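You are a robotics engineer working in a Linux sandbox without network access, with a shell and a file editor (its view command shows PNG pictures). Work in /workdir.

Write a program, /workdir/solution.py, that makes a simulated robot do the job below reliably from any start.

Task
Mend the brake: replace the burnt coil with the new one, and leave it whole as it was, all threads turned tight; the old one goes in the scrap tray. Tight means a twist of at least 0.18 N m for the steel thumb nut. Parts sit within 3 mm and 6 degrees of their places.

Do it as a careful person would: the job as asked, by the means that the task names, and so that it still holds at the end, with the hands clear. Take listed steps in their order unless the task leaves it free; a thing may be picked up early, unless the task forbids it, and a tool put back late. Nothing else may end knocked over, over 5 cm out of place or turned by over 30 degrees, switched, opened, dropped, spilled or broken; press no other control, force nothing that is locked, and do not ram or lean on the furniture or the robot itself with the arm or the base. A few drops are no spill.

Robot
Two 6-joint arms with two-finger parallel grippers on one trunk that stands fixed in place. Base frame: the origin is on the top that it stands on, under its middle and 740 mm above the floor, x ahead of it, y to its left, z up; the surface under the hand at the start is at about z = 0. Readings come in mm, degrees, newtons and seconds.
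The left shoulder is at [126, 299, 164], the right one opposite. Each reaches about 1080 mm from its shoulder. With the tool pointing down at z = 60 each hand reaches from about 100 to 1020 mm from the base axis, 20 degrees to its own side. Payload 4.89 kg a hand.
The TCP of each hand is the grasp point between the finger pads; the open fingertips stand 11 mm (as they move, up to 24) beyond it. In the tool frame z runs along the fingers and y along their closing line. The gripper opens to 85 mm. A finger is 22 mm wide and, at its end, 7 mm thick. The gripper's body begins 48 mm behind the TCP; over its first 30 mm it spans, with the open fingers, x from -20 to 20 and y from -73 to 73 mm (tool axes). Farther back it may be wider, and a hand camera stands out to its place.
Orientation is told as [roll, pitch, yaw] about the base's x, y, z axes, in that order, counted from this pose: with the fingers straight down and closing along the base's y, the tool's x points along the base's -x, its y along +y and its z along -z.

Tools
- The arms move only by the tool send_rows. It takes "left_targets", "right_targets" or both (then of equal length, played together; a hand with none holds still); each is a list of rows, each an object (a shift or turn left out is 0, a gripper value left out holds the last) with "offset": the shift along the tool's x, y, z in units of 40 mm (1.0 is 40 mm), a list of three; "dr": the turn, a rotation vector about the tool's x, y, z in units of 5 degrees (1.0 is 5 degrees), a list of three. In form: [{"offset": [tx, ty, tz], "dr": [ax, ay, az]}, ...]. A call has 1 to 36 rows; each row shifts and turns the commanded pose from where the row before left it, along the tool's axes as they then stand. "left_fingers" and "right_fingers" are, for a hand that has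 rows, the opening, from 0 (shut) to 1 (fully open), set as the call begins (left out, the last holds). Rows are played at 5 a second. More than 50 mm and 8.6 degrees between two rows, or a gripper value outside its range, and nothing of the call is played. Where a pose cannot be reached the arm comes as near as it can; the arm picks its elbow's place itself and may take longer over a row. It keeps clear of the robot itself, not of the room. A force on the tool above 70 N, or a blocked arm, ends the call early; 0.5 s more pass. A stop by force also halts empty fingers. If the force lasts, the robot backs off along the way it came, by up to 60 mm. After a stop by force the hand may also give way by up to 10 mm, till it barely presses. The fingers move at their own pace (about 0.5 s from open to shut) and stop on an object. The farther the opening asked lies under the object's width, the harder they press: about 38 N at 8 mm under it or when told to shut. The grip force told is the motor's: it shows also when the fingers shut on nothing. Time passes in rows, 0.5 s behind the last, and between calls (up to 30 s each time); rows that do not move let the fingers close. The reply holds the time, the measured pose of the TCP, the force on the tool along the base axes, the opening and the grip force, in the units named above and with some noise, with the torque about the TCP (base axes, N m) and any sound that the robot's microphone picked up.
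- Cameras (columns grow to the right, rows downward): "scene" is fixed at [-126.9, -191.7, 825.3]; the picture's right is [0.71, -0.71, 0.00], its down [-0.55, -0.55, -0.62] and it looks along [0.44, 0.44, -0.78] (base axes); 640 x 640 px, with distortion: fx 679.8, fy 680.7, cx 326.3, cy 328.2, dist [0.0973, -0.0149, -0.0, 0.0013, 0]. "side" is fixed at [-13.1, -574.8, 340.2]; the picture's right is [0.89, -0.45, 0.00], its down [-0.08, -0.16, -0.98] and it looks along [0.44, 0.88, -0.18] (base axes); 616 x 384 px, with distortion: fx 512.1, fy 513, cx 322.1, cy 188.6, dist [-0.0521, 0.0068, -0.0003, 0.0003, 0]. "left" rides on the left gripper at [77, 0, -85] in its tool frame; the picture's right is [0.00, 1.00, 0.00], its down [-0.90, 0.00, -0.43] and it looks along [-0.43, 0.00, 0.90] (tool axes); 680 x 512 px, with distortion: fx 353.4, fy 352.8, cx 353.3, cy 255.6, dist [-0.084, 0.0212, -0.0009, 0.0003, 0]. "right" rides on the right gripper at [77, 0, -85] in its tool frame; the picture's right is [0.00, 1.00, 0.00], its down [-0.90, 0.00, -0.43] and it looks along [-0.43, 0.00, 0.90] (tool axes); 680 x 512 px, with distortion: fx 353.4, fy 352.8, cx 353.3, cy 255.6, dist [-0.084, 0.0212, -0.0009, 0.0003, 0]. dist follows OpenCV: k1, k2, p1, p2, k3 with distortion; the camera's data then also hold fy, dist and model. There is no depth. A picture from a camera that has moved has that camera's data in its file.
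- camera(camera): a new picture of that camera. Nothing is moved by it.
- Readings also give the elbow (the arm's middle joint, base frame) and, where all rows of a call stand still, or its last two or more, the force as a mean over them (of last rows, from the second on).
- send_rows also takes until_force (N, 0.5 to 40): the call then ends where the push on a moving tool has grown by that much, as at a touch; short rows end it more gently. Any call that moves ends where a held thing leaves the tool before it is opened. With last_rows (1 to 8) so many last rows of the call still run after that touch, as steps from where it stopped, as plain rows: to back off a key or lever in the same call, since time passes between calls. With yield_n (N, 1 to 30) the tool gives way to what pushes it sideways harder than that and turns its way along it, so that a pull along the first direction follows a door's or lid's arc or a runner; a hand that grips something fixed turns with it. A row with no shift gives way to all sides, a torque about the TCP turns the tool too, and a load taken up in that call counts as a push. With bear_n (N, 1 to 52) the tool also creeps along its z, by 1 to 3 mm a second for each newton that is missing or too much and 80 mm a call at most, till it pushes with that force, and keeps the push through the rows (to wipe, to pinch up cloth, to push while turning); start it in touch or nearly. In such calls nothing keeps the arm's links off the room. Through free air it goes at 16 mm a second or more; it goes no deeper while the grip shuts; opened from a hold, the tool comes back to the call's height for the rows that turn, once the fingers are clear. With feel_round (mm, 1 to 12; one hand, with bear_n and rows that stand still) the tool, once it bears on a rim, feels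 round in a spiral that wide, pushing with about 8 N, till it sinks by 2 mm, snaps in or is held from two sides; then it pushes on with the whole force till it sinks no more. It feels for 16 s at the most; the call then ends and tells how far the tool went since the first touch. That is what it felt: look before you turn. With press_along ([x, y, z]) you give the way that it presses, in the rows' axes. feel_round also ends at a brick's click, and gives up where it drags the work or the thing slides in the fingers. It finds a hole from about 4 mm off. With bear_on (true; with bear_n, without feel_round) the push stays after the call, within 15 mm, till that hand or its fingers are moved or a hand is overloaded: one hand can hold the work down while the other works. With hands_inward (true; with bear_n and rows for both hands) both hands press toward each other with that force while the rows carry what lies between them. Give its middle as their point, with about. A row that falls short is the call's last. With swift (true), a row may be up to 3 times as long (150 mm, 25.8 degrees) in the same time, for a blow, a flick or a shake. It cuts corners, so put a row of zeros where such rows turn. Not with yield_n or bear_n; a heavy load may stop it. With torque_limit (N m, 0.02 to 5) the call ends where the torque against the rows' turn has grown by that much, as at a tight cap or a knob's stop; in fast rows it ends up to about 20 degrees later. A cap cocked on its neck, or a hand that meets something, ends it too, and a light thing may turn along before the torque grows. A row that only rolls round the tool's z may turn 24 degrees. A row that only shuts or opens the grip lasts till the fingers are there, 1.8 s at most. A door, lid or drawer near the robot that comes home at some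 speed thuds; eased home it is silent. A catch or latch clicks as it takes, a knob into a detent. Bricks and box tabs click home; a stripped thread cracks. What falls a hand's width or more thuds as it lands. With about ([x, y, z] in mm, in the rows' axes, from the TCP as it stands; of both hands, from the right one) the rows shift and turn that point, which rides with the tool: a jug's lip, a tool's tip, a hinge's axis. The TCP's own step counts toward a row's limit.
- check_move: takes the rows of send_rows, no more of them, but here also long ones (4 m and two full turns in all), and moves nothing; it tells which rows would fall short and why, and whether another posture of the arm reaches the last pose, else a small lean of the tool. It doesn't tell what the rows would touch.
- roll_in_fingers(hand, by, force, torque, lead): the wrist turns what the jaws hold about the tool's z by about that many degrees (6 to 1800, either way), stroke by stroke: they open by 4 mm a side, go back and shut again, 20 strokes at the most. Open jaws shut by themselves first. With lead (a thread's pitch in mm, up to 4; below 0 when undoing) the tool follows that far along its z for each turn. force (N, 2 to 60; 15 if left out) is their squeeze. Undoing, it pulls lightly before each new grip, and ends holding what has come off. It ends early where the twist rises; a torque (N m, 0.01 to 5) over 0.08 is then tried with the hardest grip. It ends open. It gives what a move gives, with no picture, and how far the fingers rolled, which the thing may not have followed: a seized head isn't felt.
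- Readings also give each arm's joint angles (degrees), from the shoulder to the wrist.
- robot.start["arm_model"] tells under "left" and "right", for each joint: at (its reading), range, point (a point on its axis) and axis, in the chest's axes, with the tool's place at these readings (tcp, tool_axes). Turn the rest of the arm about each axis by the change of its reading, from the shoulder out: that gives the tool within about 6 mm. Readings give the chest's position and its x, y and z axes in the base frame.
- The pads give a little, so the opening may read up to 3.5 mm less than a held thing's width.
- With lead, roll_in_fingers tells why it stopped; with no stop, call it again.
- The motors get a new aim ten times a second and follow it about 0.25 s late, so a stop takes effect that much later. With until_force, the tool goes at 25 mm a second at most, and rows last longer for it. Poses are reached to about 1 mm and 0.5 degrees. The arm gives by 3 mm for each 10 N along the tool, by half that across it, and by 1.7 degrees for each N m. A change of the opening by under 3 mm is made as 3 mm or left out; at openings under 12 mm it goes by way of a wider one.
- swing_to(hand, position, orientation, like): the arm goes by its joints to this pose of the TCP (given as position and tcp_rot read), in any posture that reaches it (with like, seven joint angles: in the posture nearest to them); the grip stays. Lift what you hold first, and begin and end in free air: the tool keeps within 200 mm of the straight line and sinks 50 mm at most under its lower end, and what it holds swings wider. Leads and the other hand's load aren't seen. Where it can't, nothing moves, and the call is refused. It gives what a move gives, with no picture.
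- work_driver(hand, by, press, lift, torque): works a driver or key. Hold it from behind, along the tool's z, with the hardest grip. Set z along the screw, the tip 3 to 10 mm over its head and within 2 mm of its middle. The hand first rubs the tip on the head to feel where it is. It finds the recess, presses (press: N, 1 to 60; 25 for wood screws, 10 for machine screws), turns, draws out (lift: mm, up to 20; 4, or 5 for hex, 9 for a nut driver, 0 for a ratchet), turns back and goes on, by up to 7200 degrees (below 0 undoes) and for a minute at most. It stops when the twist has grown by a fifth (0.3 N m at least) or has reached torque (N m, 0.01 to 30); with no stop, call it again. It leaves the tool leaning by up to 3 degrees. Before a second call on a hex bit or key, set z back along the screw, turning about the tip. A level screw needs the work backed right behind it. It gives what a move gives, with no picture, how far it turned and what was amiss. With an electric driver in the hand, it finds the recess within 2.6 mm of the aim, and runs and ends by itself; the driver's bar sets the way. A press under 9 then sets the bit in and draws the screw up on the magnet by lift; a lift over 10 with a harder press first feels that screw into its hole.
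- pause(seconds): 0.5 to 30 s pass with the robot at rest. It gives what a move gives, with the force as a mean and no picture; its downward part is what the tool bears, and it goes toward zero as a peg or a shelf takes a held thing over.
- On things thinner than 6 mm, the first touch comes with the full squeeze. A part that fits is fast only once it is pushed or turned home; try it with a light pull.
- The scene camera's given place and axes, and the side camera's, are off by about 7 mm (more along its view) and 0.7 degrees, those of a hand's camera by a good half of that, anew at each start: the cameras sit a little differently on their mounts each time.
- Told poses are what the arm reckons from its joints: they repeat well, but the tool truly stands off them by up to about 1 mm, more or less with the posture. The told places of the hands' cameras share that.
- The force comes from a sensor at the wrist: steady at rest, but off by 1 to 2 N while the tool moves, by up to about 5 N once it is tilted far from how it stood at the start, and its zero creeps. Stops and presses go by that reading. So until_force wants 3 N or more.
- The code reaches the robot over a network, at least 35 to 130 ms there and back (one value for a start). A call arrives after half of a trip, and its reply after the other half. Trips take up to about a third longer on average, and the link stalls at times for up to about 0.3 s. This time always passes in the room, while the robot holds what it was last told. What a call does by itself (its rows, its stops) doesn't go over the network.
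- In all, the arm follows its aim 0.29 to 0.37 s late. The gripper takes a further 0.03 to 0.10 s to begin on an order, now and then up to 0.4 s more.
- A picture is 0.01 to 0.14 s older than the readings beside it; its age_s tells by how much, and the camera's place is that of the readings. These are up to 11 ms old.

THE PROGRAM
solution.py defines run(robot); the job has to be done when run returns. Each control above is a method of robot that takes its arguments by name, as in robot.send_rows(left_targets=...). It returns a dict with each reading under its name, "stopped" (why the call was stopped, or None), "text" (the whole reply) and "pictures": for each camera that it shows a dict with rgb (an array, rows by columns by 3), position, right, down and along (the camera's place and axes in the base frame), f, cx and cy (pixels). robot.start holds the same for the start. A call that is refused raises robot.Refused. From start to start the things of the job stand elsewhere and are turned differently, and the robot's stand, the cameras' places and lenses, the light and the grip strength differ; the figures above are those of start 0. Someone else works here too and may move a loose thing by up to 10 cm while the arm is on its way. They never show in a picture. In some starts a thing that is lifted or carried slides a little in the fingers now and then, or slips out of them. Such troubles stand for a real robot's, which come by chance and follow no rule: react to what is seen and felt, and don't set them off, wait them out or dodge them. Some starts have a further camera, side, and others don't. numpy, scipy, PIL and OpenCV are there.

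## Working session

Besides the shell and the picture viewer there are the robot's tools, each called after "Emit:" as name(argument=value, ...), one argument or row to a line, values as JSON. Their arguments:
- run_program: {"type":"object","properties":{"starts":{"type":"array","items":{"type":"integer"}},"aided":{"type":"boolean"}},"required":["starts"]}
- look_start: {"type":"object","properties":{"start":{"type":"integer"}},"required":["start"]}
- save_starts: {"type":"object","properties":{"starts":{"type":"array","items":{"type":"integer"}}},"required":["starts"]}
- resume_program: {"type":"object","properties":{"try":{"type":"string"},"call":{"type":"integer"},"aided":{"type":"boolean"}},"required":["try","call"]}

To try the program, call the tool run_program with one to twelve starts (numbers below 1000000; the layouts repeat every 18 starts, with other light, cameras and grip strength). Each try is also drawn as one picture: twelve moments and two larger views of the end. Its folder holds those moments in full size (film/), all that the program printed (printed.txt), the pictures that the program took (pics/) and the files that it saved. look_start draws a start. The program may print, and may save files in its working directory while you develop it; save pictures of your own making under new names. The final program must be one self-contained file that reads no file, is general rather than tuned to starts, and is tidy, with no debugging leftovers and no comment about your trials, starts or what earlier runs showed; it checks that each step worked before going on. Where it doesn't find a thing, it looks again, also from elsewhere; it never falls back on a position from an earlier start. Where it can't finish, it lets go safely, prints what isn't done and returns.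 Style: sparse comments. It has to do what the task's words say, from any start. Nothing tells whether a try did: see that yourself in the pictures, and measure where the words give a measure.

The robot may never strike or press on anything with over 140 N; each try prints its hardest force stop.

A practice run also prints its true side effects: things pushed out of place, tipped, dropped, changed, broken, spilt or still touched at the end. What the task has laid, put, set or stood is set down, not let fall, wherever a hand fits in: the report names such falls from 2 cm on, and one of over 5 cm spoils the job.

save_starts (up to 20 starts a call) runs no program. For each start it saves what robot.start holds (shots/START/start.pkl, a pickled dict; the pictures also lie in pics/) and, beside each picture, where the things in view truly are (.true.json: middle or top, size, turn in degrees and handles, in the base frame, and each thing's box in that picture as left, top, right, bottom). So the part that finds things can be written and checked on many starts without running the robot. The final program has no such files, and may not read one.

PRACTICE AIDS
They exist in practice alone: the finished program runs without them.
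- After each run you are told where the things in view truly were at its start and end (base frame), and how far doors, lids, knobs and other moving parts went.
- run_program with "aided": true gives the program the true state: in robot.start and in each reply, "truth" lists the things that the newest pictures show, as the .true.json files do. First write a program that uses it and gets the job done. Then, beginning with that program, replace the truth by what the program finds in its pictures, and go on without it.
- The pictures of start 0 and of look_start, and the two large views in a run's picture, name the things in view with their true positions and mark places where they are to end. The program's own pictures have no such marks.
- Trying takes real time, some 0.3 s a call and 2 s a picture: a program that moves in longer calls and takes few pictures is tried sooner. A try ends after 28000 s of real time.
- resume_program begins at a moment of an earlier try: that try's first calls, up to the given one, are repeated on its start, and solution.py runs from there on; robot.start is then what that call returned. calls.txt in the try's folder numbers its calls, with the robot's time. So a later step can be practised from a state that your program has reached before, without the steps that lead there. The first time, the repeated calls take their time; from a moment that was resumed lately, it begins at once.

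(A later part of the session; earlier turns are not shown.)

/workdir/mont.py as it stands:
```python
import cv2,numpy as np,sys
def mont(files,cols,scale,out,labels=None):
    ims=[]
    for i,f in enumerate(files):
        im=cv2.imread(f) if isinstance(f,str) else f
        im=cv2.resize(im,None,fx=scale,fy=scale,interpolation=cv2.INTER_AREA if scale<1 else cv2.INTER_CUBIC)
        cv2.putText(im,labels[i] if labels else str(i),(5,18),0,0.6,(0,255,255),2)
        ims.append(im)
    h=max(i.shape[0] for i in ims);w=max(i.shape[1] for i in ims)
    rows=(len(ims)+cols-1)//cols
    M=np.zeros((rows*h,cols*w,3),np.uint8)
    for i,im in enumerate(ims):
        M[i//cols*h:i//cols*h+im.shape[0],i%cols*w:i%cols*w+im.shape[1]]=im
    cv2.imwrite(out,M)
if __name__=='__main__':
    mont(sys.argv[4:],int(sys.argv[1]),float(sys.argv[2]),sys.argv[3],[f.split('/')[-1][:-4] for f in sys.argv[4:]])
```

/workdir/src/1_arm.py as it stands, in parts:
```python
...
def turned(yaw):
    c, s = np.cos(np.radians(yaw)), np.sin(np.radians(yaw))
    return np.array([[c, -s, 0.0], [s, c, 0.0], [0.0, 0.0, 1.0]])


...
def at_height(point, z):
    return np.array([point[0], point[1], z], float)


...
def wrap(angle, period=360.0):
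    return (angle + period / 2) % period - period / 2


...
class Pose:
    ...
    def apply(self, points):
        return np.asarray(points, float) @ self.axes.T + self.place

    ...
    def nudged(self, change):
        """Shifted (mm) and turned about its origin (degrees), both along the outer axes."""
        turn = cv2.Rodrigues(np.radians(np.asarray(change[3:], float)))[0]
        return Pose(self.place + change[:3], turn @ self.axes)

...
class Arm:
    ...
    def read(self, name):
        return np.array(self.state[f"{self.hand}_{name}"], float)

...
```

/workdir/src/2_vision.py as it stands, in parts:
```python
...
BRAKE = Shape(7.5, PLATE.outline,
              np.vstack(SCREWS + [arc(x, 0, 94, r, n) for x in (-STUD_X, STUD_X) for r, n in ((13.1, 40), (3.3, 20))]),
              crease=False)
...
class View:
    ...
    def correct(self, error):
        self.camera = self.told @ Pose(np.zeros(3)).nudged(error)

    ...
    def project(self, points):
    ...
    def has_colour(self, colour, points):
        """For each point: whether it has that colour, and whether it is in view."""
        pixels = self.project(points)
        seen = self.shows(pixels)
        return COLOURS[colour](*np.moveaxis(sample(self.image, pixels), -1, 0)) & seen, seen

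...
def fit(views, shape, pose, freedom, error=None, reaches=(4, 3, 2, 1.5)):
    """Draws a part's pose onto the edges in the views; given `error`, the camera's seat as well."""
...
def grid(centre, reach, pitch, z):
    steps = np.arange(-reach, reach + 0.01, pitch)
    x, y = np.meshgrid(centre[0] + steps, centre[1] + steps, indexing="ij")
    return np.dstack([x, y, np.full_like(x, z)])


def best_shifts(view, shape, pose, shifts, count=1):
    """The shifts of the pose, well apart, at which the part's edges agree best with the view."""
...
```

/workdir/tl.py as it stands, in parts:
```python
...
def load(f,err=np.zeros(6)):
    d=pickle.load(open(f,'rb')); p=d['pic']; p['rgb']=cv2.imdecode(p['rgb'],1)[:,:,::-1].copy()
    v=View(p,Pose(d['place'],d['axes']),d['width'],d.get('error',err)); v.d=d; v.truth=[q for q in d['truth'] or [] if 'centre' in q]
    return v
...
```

```bash
cd /workdir && cat src/2_vision.py && cat src/dev_hooks.py && cat tl.py
```

```text
def arc(x, y, z, radius, count, span=(0, 360)):
    """Points of a level circle, each with its outward normal."""
    a = np.radians(span[0] + (span[1] - span[0]) * (np.arange(count) + 0.5) / count)
    normal = np.c_[np.cos(a), np.sin(a), 0 * a]
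    return np.c_[normal * radius + [x, y, z], normal]


def line(a, b, z, count):
    """Points of a level line whose outside lies to its right, each with that normal."""
    a, b = np.array(a, float), np.array(b, float)
    along = (b - a) / np.linalg.norm(b - a)
    points = a + (b - a) * np.linspace(0, 1, count)[:, None]
    return np.c_[points, np.full(count, z), np.tile([along[1], -along[0], 0], (count, 1))]


def oblong(half_x, half_y, z, count):
    x, y = half_x - 4, half_y - 4
    return np.vstack([line((-x, -half_y), (x, -half_y), z, count), line((half_x, -y), (half_x, y), z, count),
                      line((x, half_y), (-x, half_y), z, count), line((-half_x, y), (-half_x, -y), z, count)])


class Shape:
    """The edges of a part: the outline of its top, holes in it, and the foot of its wall."""

    def __init__(self, height, outline, holes, face=None, crease=True):
        self.height, self.outline, self.holes, self.face, self.crease = height, outline, holes, face, crease

    def edges(self, camera, foot=True):
        """Points and tangents that show from this place, in the part's frame."""
        facing = ((camera - self.outline[:, :3]) * self.outline[:, 3:]).sum(1) > 0
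        low = self.outline[facing] * [1, 1, 0, 1, 1, 1]
        top = self.outline if self.crease else self.outline[~facing]
        curves = np.vstack([top, self.holes] + ([low] if foot or not self.crease else []))
        return curves[:, :3], np.cross(UP, curves[:, 3:])

    def corners(self):
        return np.vstack([self.outline[:, :3], self.outline[:, :3] * [1, 1, 0]])


def ring(radius, bore, height):
    return Shape(height, arc(0, 0, height, radius, 48), arc(0, 0, height, bore, 24 if bore < 20 else 48),
                 arc(0, 0, height, (radius + bore) / 2, 24)[:, :3])


STUD_X, STUD_TOP, PIN_TOP = 55.0, 86.0, 74.0
NUT = ring(13.1, 3.4, 16)
DISC = ring(26.9, 5.0, 12)
SHELL = ring(28.4, 24.8, 34)
COIL = ring(24.1, 10.4, 30)
BRIDGE = Shape(
    10,
    np.vstack([arc(55, 0, 10, 12, 20, (-115, 115)), arc(-55, 0, 10, 12, 20, (65, 295))]
              + [line((x - 16, -9.6), (x + 16, -9.6), 10, 10) for x in (-27.5, 27.5)]
              + [line((x + 16, 9.6), (x - 16, 9.6), 10, 10) for x in (-27.5, 27.5)]),
    np.vstack([arc(-55, 0, 10, 4.3, 16), arc(0, 0, 10, 4.7, 16), arc(55, 0, 10, 4.3, 16)]),
    np.vstack([line((12, 0), (42, 0), 10, 10), line((-12, 0), (-42, 0), 10, 10)])[:, :3], crease=False)
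SCREWS = [arc(x, y, 10.5, r, n) for x in (-87, 87) for y in (-47, 47) for r, n in ((4.8, 14), (2.4, 10))]
PLATE = Shape(7.5, oblong(94.9, 54.9, 7.5, 16), np.vstack(SCREWS), crease=False)
BRAKE = Shape(7.5, PLATE.outline,
              np.vstack(SCREWS + [arc(x, 0, 94, r, n) for x in (-STUD_X, STUD_X) for r, n in ((13.1, 40), (3.3, 20))]),
              crease=False)

# Rough tests on colours that are scaled so that the bench reads BENCH.
BENCH = np.array([52.0, 100.0, 68.0])
COLOURS = {
    "bench": lambda r, g, b: (g > 1.4 * r) & (g > 1.18 * b) & (g > 38),
    "orange": lambda r, g, b: (r > 1.5 * g) & (g > 1.5 * b) & (r > 95),
    "red": lambda r, g, b: (r > 2.2 * g) & (b > 0.7 * g) & (r > 60),
    "white": lambda r, g, b: (g > 115) & (r > 0.85 * g) & (b > 0.7 * g) & (r < 1.3 * g),
    "brown": lambda r, g, b: (r > 1.25 * g) & (g > 1.2 * b) & (r < 190),
    "burnt": lambda r, g, b: (r > 0.95 * g) & (g < 100) & (r < 1.9 * g) & (b > 0.6 * g),
    "steel": lambda r, g, b: (r > 0.72 * g) & (r < 1.25 * g) & (b > 0.75 * g) & (g > 35),
}


def sample(image, pixels):
    flat = np.ascontiguousarray(pixels, np.float32).reshape(-1, 1, 2)
    parts = [cv2.remap(image, flat[k:k + 30000], None, cv2.INTER_LINEAR) for k in range(0, len(flat), 30000)]
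    return np.concatenate(parts).reshape(pixels.shape[:-1] + image.shape[2:])


class View:
    """A picture of a hand camera; `error` is how the camera sits off its told place."""

    def __init__(self, picture, tool, width, error):
        self.lens = picture
        axes = Rotation.from_matrix(np.array([picture["right"], picture["down"], picture["along"]]).T)
        self.told, self.tool = Pose(picture["position"], axes.as_matrix()), tool
        self.correct(error)
        self.hidden = np.ones(picture["rgb"].shape[:2], np.uint8)
        self.hidden[4:-4, 4:-4] = 0
        tip = tip_reach(width)
        for side in (-1, 1):
            for xs, ys, zs in (((-13, 13), (width / 2 - 1, width / 2 + 11), (-30, tip + 1)),
                               ((-19, 19), (width / 2, width / 2 + 36), (-45, tip - 40)),
                               ((-21, 21), (0, 60), (-55, -45))):
                self.hide(tool.apply([(x, side * y, z) for x in xs for y in ys for z in zs]))
        raw = cv2.GaussianBlur(picture["rgb"].astype(np.float32), (0, 0), 0.8)
        green = (raw[..., 1] > 1.25 * raw[..., 0]) & (raw[..., 1] > 1.1 * raw[..., 2]) & (self.hidden == 0)
        gain = BENCH / np.median(raw[green], axis=0) if green.mean() > 0.03 else np.ones(3)
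        self.image = raw * gain.astype(np.float32)
        self.dx = cv2.Sobel(self.image, -1, 1, 0, ksize=3) / 8
        self.dy = cv2.Sobel(self.image, -1, 0, 1, ksize=3) / 8
        field = np.dstack([(self.dx ** 2 - self.dy ** 2).sum(2), 2 * (self.dx * self.dy).sum(2)])
        field /= np.linalg.norm(field, axis=2, keepdims=True) + 16
        self.field = cv2.GaussianBlur(field, (0, 0), 0.8)

    def correct(self, error):
        self.camera = self.told @ Pose(np.zeros(3)).nudged(error)

    def hide(self, points):
        cv2.fillConvexPoly(self.hidden, cv2.convexHull(self.project(points).astype(np.int32)), 1)

    def project(self, points):
        q = (np.asarray(points, float) - self.camera.place) @ self.camera.axes
        depth = np.maximum(q[..., 2], 1.0)
        x, y = np.clip(q[..., 0] / depth, -2, 2), np.clip(q[..., 1] / depth, -2, 2)
        k1, k2, p1, p2, k3 = self.lens["dist"]
        r2 = x * x + y * y
        k = 1 + r2 * (k1 + r2 * (k2 + r2 * k3))
        return np.stack([self.lens["f"] * (x * k + 2 * p1 * x * y + p2 * (r2 + 2 * x * x)) + self.lens["cx"],
                         self.lens["fy"] * (y * k + p1 * (r2 + 2 * y * y) + 2 * p2 * x * y) + self.lens["cy"]], -1)

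    def shows(self, pixels):
        return sample((1 - self.hidden).astype(np.float32), pixels) > 0.99

    def has_colour(self, colour, points):
        """For each point: whether it has that colour, and whether it is in view."""
        pixels = self.project(points)
        seen = self.shows(pixels)
        return COLOURS[colour](*np.moveaxis(sample(self.image, pixels), -1, 0)) & seen, seen

    def colour_share(self, colour, points):
        match, seen = self.has_colour(colour, points)
        return match.sum(-1) / np.maximum(seen.sum(-1), 0.5 * seen.shape[-1])

    def normals(self, points, tangents):
        pixels = self.project(points)
        along = self.project(points + 0.1 * tangents) - pixels
        along /= np.linalg.norm(along, axis=-1, keepdims=True) + 1e-9
        return pixels, np.stack([along[..., 1], -along[..., 0]], -1)

    def agreement(self, points, tangents):
        """How well the picture's edges run along these curves, from about 0 to 1."""
        pixels, n = self.normals(points, tangents)
        field, seen = sample(self.field, pixels), self.shows(pixels)
        votes = field[..., 0] * (n[..., 0] ** 2 - n[..., 1] ** 2) + field[..., 1] * 2 * n[..., 0] * n[..., 1]
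        return (votes * seen).sum(-1) / np.maximum(seen.sum(-1), 0.7 * seen.shape[-1])

    def trace(self, points, tangents, reach):
        """The nearest strong edge across each curve point: its pixel, normal and weight."""
        pixels, n = self.normals(points, tangents)
        steps = np.arange(-reach, reach + 0.01, 0.5)
        across = pixels[:, None] + steps[:, None] * n[:, None]
        slope = np.linalg.norm(sample(self.dx, across) * n[:, None, :1] + sample(self.dy, across) * n[:, None, 1:], axis=2)
        peaks = np.zeros(slope.shape, bool)
        peaks[:, 1:-1] = (slope[:, 1:-1] >= slope[:, 2:]) & (slope[:, 1:-1] > slope[:, :-2])
        i = np.arange(len(pixels))
        k = np.argmax(peaks * slope * np.exp(-0.5 * (steps / reach) ** 2), 1).clip(1, len(steps) - 2)
        before, here, after = slope[i, k - 1], slope[i, k], slope[i, k + 1]
        offset = steps[k] + 0.25 * np.clip((before - after) / np.minimum(before - 2 * here + after, -1e-6), -2, 2)
        weight = peaks[i, k] * (here > 3) * self.shows(pixels) * np.minimum(here / 10, 1)
        return pixels + offset[:, None] * n, n, weight

    def curves(self, shape, pose, foot=True):
        points, tangents = shape.edges(pose.inverse().apply(self.camera.place), foot)
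        return pose.apply(points), tangents @ pose.axes.T

    def score(self, shape, pose):
        return float(self.agreement(*self.curves(shape, pose, foot=False)))


def fit(views, shape, pose, freedom, error=None, reaches=(4, 3, 2, 1.5)):
    """Draws a part's pose onto the edges in the views; given `error`, the camera's seat as well."""
    spread = np.r_[freedom, [] if error is None else [5, 5, 8, 0.7, 0.7, 0.7]] + 1e-4
    x = np.r_[np.zeros(6), [] if error is None else error]

    def placed(x):
        if error is not None:
            for view in views:
                view.correct(x[6:])
        return pose.nudged(x[:6])

    for reach in reaches:
        now, found = placed(x), []
        for view in views:
            points, tangents = view.curves(shape, now)
            found.append((view, now.inverse().apply(points), *view.trace(points, tangents, reach)))

        def misses(u):
            now = placed(u * spread)
            off = np.concatenate([((view.project(now.apply(points)) - pixels) * n).sum(1) * weight
                                  for view, points, pixels, n, weight in found]) / (reach / 4)
            return np.r_[np.sign(off) * np.sqrt(np.log1p(off ** 2)) * 0.5, u]

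        x = least_squares(misses, x / spread, diff_step=None, max_nfev=6).x * spread
    return placed(x) if error is None else (placed(x), x[6:])


def grid(centre, reach, pitch, z):
    steps = np.arange(-reach, reach + 0.01, pitch)
    x, y = np.meshgrid(centre[0] + steps, centre[1] + steps, indexing="ij")
    return np.dstack([x, y, np.full_like(x, z)])


def best_shifts(view, shape, pose, shifts, count=1):
    """The shifts of the pose, well apart, at which the part's edges agree best with the view."""
    points, tangents = view.curves(shape, pose, foot=False)
    scores = np.concatenate([view.agreement(points + shifts[k:k + 2000, None], tangents)
                             for k in range(0, len(shifts), 2000)])
    found = []
    while len(found) < count and scores.max() > -1:
        k = np.argmax(scores)
        found.append((float(scores[k]), Pose(pose.place + shifts[k], pose.axes)))
        scores[np.linalg.norm(shifts - shifts[k], axis=1) < 6] = -1
    return found


def patches(view, colour, z, centre, reach, least):
    """Patches of one colour on a level plane, as (middle, length, width, direction), largest first."""
    plane = grid(centre, reach, 1.5, z)
    mask = view.has_colour(colour, plane)[0].astype(np.uint8)
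    mask = cv2.morphologyEx(mask, cv2.MORPH_CLOSE, np.ones((3, 3), np.uint8))
    count, labels, stats, _ = cv2.connectedComponentsWithStats(cv2.morphologyEx(mask, cv2.MORPH_OPEN, np.ones((2, 2), np.uint8)))
    found = []
    for k in sorted(range(1, count), key=lambda k: -stats[k, cv2.CC_STAT_AREA]):
        if stats[k, cv2.CC_STAT_AREA] * 1.5 ** 2 > least:
            middle, (a, b), direction = cv2.minAreaRect(plane[labels == k][:, :2].astype(np.float32))
            found.append((np.array(middle), max(a, b), min(a, b), wrap(direction + (90 if b > a else 0), 180)))
    return found


def find_ring(view, shape, colour, z, centre, reach):
    """Round parts that stand at height z, as (score, pose), best first."""
    pitch = max(0.8, (view.camera.place[2] - z - shape.height) / view.lens["f"] * 1.5)
    places = grid(centre, reach, pitch, z).reshape(-1, 3)
    for probe in (shape.face[::8], shape.face[::2]):
        if len(places):
            places = places[view.colour_share(colour, places[:, None] + probe) > 0.45]
    if not len(places):
        return []
    found = []
    for score, pose in best_shifts(view, shape, Pose(at_height(centre, z)), places - at_height(centre, z), 5):
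        if score > 0.3:
            pose = fit([view], shape, pose, [3, 3, 0, 0, 0, 0], reaches=(2.5, 1.5))
            if view.colour_share(colour, pose.apply(shape.face)) > 0.6:
                found.append((view.score(shape, pose), pose))
    return sorted(found, key=lambda item: -item[0])


def find_long(view, shape, z, top, centre, reach, slack):
    """The bridge, or the brake that bears it, as (score, pose), best first."""
    found = []
    for middle, length, width, direction in patches(view, "orange", top, centre, reach, 600)[:4]:
        if length < 55 or length > 190:
            continue
        along = turned(direction)
        spare = slack + max(0.0, 134 - length) / 2
        shifts = np.array([along @ (u, v, 0) for u in np.arange(-spare, spare, 1.25) for v in np.arange(-slack, slack, 1.25)])
        trials = [best_shifts(view, shape, Pose(at_height(middle, z), turned(direction + turn)), shifts)[0]
                  for turn in np.arange(-7.5, 7.6, 1.5)]
        pose = fit([view], shape, max(trials, key=lambda item: item[0])[1], [3, 3, 0, 0, 0, 2])
        found.append((view.score(shape, pose), pose))
    return sorted(found, key=lambda item: -item[0])




import pickle as _pk
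np.set_printoptions(precision=2, suppress=True, linewidth=200)
def _save(name, reply, arm, hand='right'):
    p = dict(reply['pictures'][hand]); p['rgb'] = cv2.imencode('.png', p['rgb'][:, :, ::-1])[1]
    _pk.dump(dict(pic=p, place=arm.pose.place, axes=arm.pose.axes, width=arm.width, truth=reply.get('truth')), open(name + '.pkl', 'wb'))
import pickle,sys,glob,time
exec(open('src/1_arm.py').read()+open('src/2_vision.py').read())
np.set_printoptions(precision=2,suppress=True,linewidth=200)
from mont import mont
def load(f,err=np.zeros(6)):
    d=pickle.load(open(f,'rb')); p=d['pic']; p['rgb']=cv2.imdecode(p['rgb'],1)[:,:,::-1].copy()
    v=View(p,Pose(d['place'],d['axes']),d['width'],d.get('error',err)); v.d=d; v.truth=[q for q in d['truth'] or [] if 'centre' in q]
    return v
def tr(v,name): return [q for q in v.truth if name in q['name']]
def draw(v,items=(),scale=1,hid=False):
    im=cv2.resize(v.lens['rgb'][:,:,::-1],None,fx=scale,fy=scale,interpolation=cv2.INTER_CUBIC)
    if hid: im[cv2.resize(v.hidden,None,fx=scale,fy=scale)>0,0]=160
    for sh,po in items:
        for u in v.project(v.curves(sh,po)[0]): cv2.circle(im,tuple(np.int32(((u+.5)*scale-.5)*16)),8,(0,255,255),-1,cv2.LINE_AA,4)
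    return im
```

```bash
cd /workdir && cat mont.py && cat t3.py && cat src/t_survey.py && ls runs | tail -30 && ls runs/011_start1 && cat shots/1/pics/*right*.true.json 2>/dev/null | head -c 1500
```

```text
import cv2,numpy as np,sys
def mont(files,cols,scale,out,labels=None):
    ims=[]
    for i,f in enumerate(files):
        im=cv2.imread(f) if isinstance(f,str) else f
        im=cv2.resize(im,None,fx=scale,fy=scale,interpolation=cv2.INTER_AREA if scale<1 else cv2.INTER_CUBIC)
        cv2.putText(im,labels[i] if labels else str(i),(5,18),0,0.6,(0,255,255),2)
        ims.append(im)
    h=max(i.shape[0] for i in ims);w=max(i.shape[1] for i in ims)
    rows=(len(ims)+cols-1)//cols
    M=np.zeros((rows*h,cols*w,3),np.uint8)
    for i,im in enumerate(ims):
        M[i//cols*h:i//cols*h+im.shape[0],i%cols*w:i%cols*w+im.shape[1]]=im
    cv2.imwrite(out,M)
if __name__=='__main__':
    mont(sys.argv[4:],int(sys.argv[1]),float(sys.argv[2]),sys.argv[3],[f.split('/')[-1][:-4] for f in sys.argv[4:]])
from tl import *
ims=[]
for s in (0,1,2,3,4,9,11,13,14,16):
    D=f'runs/011_start{s}/'; t=time.time()
    S=[load(D+n+'.pkl') for n in('s0','s1')]; T={q['name']:q for v in S for q in v.truth}
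    B=sorted([f for v in S for f in find_long(v,BRAKE,0,78,(300,100),450,10)],key=lambda i:-i[0])
    C=sorted([f for v in S for f in find_ring(v,COIL,'white',0,(300,100),450)],key=lambda i:-i[0])
    P=[p for v in S for p in patches(v,'red',26,(300,0),450,3000)]
    print(s,'brake',[round(b[0],2) for b in B],B[0][1].place[:2]-T['spool brake body']['centre'][:2],round(B[0][1].yaw,1),'coil',[round(b[0],2) for b in C],C[0][1].place[:2]-T['new coil']['centre'][:2],'tray',[(p[0]-T['scrap tray']['centre'][:2],int(p[1]),int(p[2])) for p in P],round(time.time()-t,1))
    V=[load(D+f'c{k}.pkl') for k in range(5)]
    pose,err=fit(S,BRAKE,B[0][1],[3,3,.5,0,0,1],np.zeros(6),(3,2))
    pose,err=fit(S+V,BRAKE,pose,[3,3,1,.1,.1,1],err,(10,7,4,3,2,1.5))
    print('    cal',err,pose.place-[*T['spool brake body']['centre'][:2],0],round(pose.yaw,2),round(pose.tilt,2),np.array([v.score(BRAKE,pose) for v in S+V]),round(time.time()-t,1))
    ims.append(draw(V[s%5],[(BRAKE,pose)],hid=True))
mont(ims[:6],3,.7,'v/a.png')
def run(robot):
    L, R = Arm(robot, 'left'), Arm(robot, 'right')
    for P, yaw in (([480,560,480],0),([250,790,540],60),([-50,800,560],120),([-292,652,560],165)): L.swing(P, yaw)
    T = {}
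    def snap(n):
        d = robot.camera(camera='right'); _save(n, d, R)
        for q in d['truth']:
            if 'centre' in q: T[q['name']] = q
    R.move(at_height(R.place, 360)); R.move([300, -120, 320], [0, 25, 0], rest=2); snap('s0'); R.move([300, 250, 320], rest=2); snap('s1')
    b = T['spool brake body']['centre']
    R.move([b[0], b[1], 170], [0, 25, 0], rest=2); snap('c0')
    for k, yaw in enumerate((-90, 0, 90, 180)):
        c = R.attempt([b[0], b[1], 150], upright(yaw), rest=2); snap(f'c{k+1}')
        if c: print(yaw, c)
    R.move(angles=upright(90))
    for n, z in (('new coil', 27), ('scrap tray', 31)):
        p = T[n]['centre']
        print(n, p, ''.join('Y' if R.reaches((at_height(p, 135), upright(y)), (at_height(p, z), upright(y))) else '.' for y in range(-90, 181, 30)), end=' ')
002_start0
003_start0
004_start0
005_start0
006_start0
007_start0
008_start13
009_start0
009_start6
010_start0
011_start0
011_start1
011_start11
011_start13
011_start14
011_start16
011_start2
011_start3
011_start4
011_start9
012_start16
c0.pkl
c1.pkl
c2.pkl
c3.pkl
c4.pkl
calls.txt
film
film.png
pics
printed.txt
s0.pkl
s1.pkl
solution.py
{"time_s": 0.0, "things": [{"name": "spool brake body", "centre": [175.0, 100.0, 43.0], "size": [190.0, 110.0, 86.0], "yaw": -90.0, "tilt": 0, "foot_top_z": [0.0, 86.0], "box": [314, -23, 498, 22]}, {"name": "new coil", "centre": [110.0, 241.0, 15.0], "size": [48.0, 48.0, 30.0], "yaw": -40.0, "tilt": 0, "foot_top_z": [0.0, 30.0]}, {"name": "steel coil shell", "centre": [175.0, 100.0, 37.0], "size": [57.0, 57.0, 34.0], "yaw": -90.0, "tilt": 0, "foot_top_z": [20.0, 54.0], "box": [389, -23, 427, -14]}, {"name": "lined brake disc", "centre": [175.0, 100.0, 60.0], "size": [54.0, 54.0, 12.0], "yaw": -90.0, "tilt": 0, "foot_top_z": [54.0, 66.0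]}, {"name": "orange brake bridge", "centre": [175.0, 100.0, 73.0], "size": [134.0, 24.0, 10.0], "yaw": -90.0, "tilt": 0, "foot_top_z": [68.0, 78.0]}, {"name": "steel thumb nut", "centre": [175.0, 155.0, 86.0], "size": [26.0, 26.0, 16.0], "yaw": -90.0, "tilt": 0, "foot_top_z": [78.0, 94.0]}, {"name": "steel thumb nut", "centre": [175.0, 45.0, 86.0], "size": [26.0, 26.0, 16.0], "yaw": -90.0, "tilt": 0, "foot_top_z": [78.0, 94.0]}, {"name": "scrap tray", "top": [177.0, -201.0, 4.0], "size": [122.0, 112.0], "yaw": -113.0}, {"name": "leaflet", "centre": [523.0, 187.0, 133.0], "size": [420.0, 193.0, 265.0], "yaw": -81.0, "tilt": 0, "foot_top_z": [0.0, 265.0], "box": [287, 170, 713, 490]}]}
```

View /workdir/start0/pics/000_scene.png

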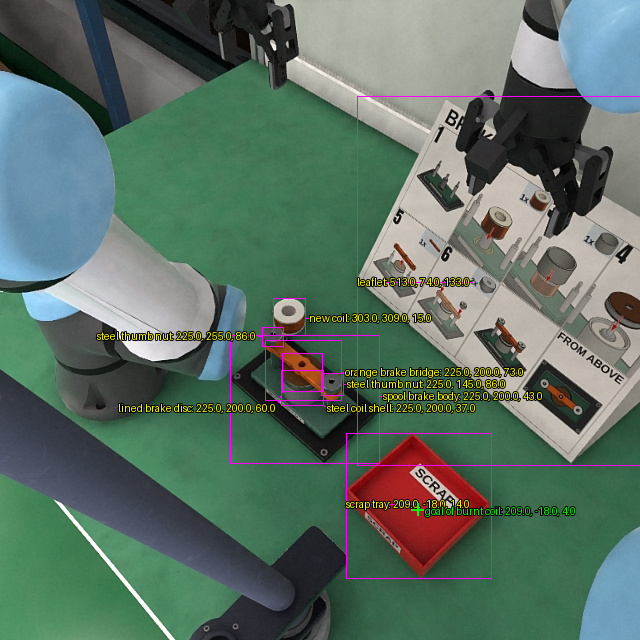

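```bash
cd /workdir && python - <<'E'
s=open('src/2_vision.py').read().rstrip()+'''


def calibrate(views, pose, error):
    """The brake's pose and the camera's seat, from views at several turns of the wrist."""
    marks = BRAKE.holes[::6, :3]
    shifts = grid((0, 0), 14, 0.8, 0).reshape(-1, 3)
    spread = np.array([8, 8, 1, 0.1, 0.1, 2, 5, 5, 8, 0.7, 0.7, 0.7])
    pixels = []
    for view in views:
        starts = [best_shifts(view, BRAKE, pose.nudged([0, 0, rise, 0, 0, 0]), shifts)[0] for rise in (-6, -3, 0, 3, 6)]
        seen = fit([view], BRAKE, max(starts, key=lambda item: item[0])[1], [3, 3, 5, 0.7, 0.7, 1])
        pixels.append(view.project(seen.apply(marks)))

    def misses(u):
        x = u * spread
        for view in views:
            view.correct(x[6:])
        off = [view.project(pose.nudged(x[:6]).apply(marks)) - seen for view, seen in zip(views, pixels)]
        return np.r_[np.ravel(off), u]

    x = least_squares(misses, np.r_[np.zeros(6), error] / spread, loss="soft_l1").x * spread
    return fit(views, BRAKE, pose.nudged(x[:6]), [3, 3, 1, 0.1, 0.1, 1], x[6:], (3, 2, 1.5))
'''
open('src/2_vision.py','w').write(s)
s=open('t3.py').read()
s=s.replace("""    pose,err=fit(S,BRAKE,B[0][1],[3,3,.5,0,0,1],np.zeros(6),(3,2))
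    pose,err=fit(S+V,BRAKE,pose,[3,3,1,.1,.1,1],err,(10,7,4,3,2,1.5))
""","""    t=time.time();pose,err=calibrate(V,B[0][1],np.zeros(6))
    for v in S: v.correct(err)
""").replace("    print(s,'brake'","    0 and print(s,'brake'")
open('t3.py','w').write(s)
E
python t3.py
```

```text
    cal [ 0.57 -2.39  5.76  0.27 -0.33  0.22] [-0.6   0.53 -0.27] -90.1 0.06 [0.58 0.75 0.78 0.79 0.69 0.78 0.71] 1.6
    cal [-0.87 -2.32 -3.13  0.4   0.29 -0.27] [-0.94 -0.01  0.42] -89.36 0.02 [0.54 0.49 0.77 0.8  0.7  0.77 0.75] 1.3
    cal [ 0.62 -1.94 -2.85  0.17 -0.1   0.08] [ 1.41  0.34 -1.06] -89.98 0.19 [0.72 0.71 0.79 0.81 0.7  0.78 0.76] 1.2
    cal [ 0.74 -0.64  2.36 -0.27 -0.27 -0.42] [-0.54  0.06 -0.01] -89.87 0.01 [0.69 0.74 0.79 0.8  0.67 0.77 0.73] 1.4
    cal [ 1.35  1.18  7.14 -0.21  1.01  0.17] [ 0.79  0.4  -1.27] -90.09 0.08 [0.69 0.71 0.79 0.8  0.65 0.76 0.72] 1.4
    cal [ 0.6   0.62  3.97 -0.06  0.08  0.21] [0.06 0.49 0.04] -90.0 0.07 [0.68 0.74 0.8  0.8  0.67 0.78 0.71] 1.4
    cal [ 4.28  2.17 -1.22 -0.08 -0.17 -0.01] [-0.32  0.47 -1.15] -90.01 0.1 [0.74 0.71 0.73 0.79 0.61 0.77 0.65] 1.4
    cal [-0.95 -0.01  1.12 -0.18 -0.22  0.3 ] [ 0.2   0.99 -0.56] -90.18 0.14 [0.66 0.66 0.78 0.8  0.56 0.78 0.73] 1.1
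    cal [-0.21 -1.69  3.33  0.38 -0.06 -0.34] [ 0.3  -0.96 -0.24] -89.83 0.02 [0.54 0.73 0.79 0.8  0.68 0.79 0.75] 1.4
    cal [-2.57 -6.88  2.19 -0.44 -0.39  0.3 ] [ 0.05 -0.96 -0.47] -90.2 0.01 [0.64 0.72 0.8  0.79 0.62 0.76 0.65] 1.5
```

```bash
cd /workdir
cat >> src/2_vision.py <<'E'


def find_tray(view, z, centre, reach):
    """The red tray, as (score, pose): red along its walls, and none around them."""
    plane = grid(centre, reach + 100, 3, z + TRAY_HEIGHT)
    red, seen = view.has_colour("red", plane)
    votes = 2.0 * red - seen
    around, best = grid((0, 0), 99, 3, 0), (0.0, None)
    for yaw in range(-90, 90, 4):
        outside = (np.abs(around @ turned(yaw))[..., :2] - TRAY_HALF).max(2)
        pattern = -np.sign(outside) * (np.abs(outside) < 14)
        match = cv2.filter2D(votes - votes.clip(None, 0) * 0.0, -1, pattern / (pattern > 0).sum() / 2, borderType=cv2.BORDER_CONSTANT)
        k = np.unravel_index(np.argmax(match), match.shape)
        best = max(best, (float(match[k]), Pose(at_height(plane[k], z), turned(yaw))), key=lambda item: item[0])
    return best
E
sed -i 's/ - votes.clip(None, 0) \* 0.0//' src/2_vision.py
sed -i 's/^NUT = ring/TRAY_HALF, TRAY_HEIGHT, TRAY_FLOOR = np.array([65.0, 60.0]), 28.0, 4.0\nNUT = ring/' src/2_vision.py
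cat > t4.py <<'E'
from tl import *
for s in (0,1,2,3,4,9,11,13,14,16):
    D=f'runs/011_start{s}/'; t=time.time()
    S=[load(D+n+'.pkl') for n in('s0','s1')]; T={q['name']:q for v in S for q in v.truth}
    R=[find_tray(v,0,(300,0),400) for v in S]
    print(s,[(round(a,2),p.place[:2]-T['scrap tray']['centre'][:2],round(wrap(p.yaw-T['scrap tray']['yaw'],180))) for a,p in R if p],round(time.time()-t,1))
E
python t4.py
cat > t5.py <<'E'
from tl import *
ims=[]
for s in (0,1,2,3,4,9,11,13,14,16):
    D=f'runs/011_start{s}/'
    V=[load(D+n+'.pkl') for n in('s0','s1','c0','c1','c2','c3','c4')]
    P=grid((300,100),450,3,0)
    free=np.any([v.has_colour('bench',P)[0] for v in V],0); seen=np.any([v.has_colour('bench',P)[1] for v in V],0)
    im=np.dstack([free*120+seen*60]*3).astype(np.uint8)[::-1,::-1][40:270]
    ims.append(np.ascontiguousarray(im))
mont(ims,5,1,'v/a.png')
E
python t5.py
```

```text
0 [(1.05, array([5., 1.]), 4), (0.9, array([5., 1.]), 0)] 1.1
1 [(1.02, array([7., 1.]), -1), (0.49, array([16., 22.]), -1)] 1.1
2 [(0.96, array([ 8., -1.]), 2), (0.64, array([ 5., 23.]), 2)] 1.0
3 [(1.05, array([-2.,  2.]), -2), (0.82, array([-5.,  8.]), -2)] 1.0
4 [(1.0, array([ -3., -10.]), 1), (0.59, array([3., 2.]), 1)] 1.0
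9 [(1.1, array([-2., -2.]), -2), (0.8, array([ 1., -5.]), -2)] 1.0
11 [(0.99, array([-1., -1.]), 0), (0.39, array([-7., 23.]), 88)] 1.0
13 [(0.97, array([1., 5.]), -2), (0.32, array([256., 302.]), -10)] 1.0
14 [(1.02, array([4., 1.]), 1), (0.85, array([4., 7.]), 1)] 1.0
16 [(1.02, array([4., 5.]), 0), (0.56, array([ 1., 17.]), 0)] 1.1
```

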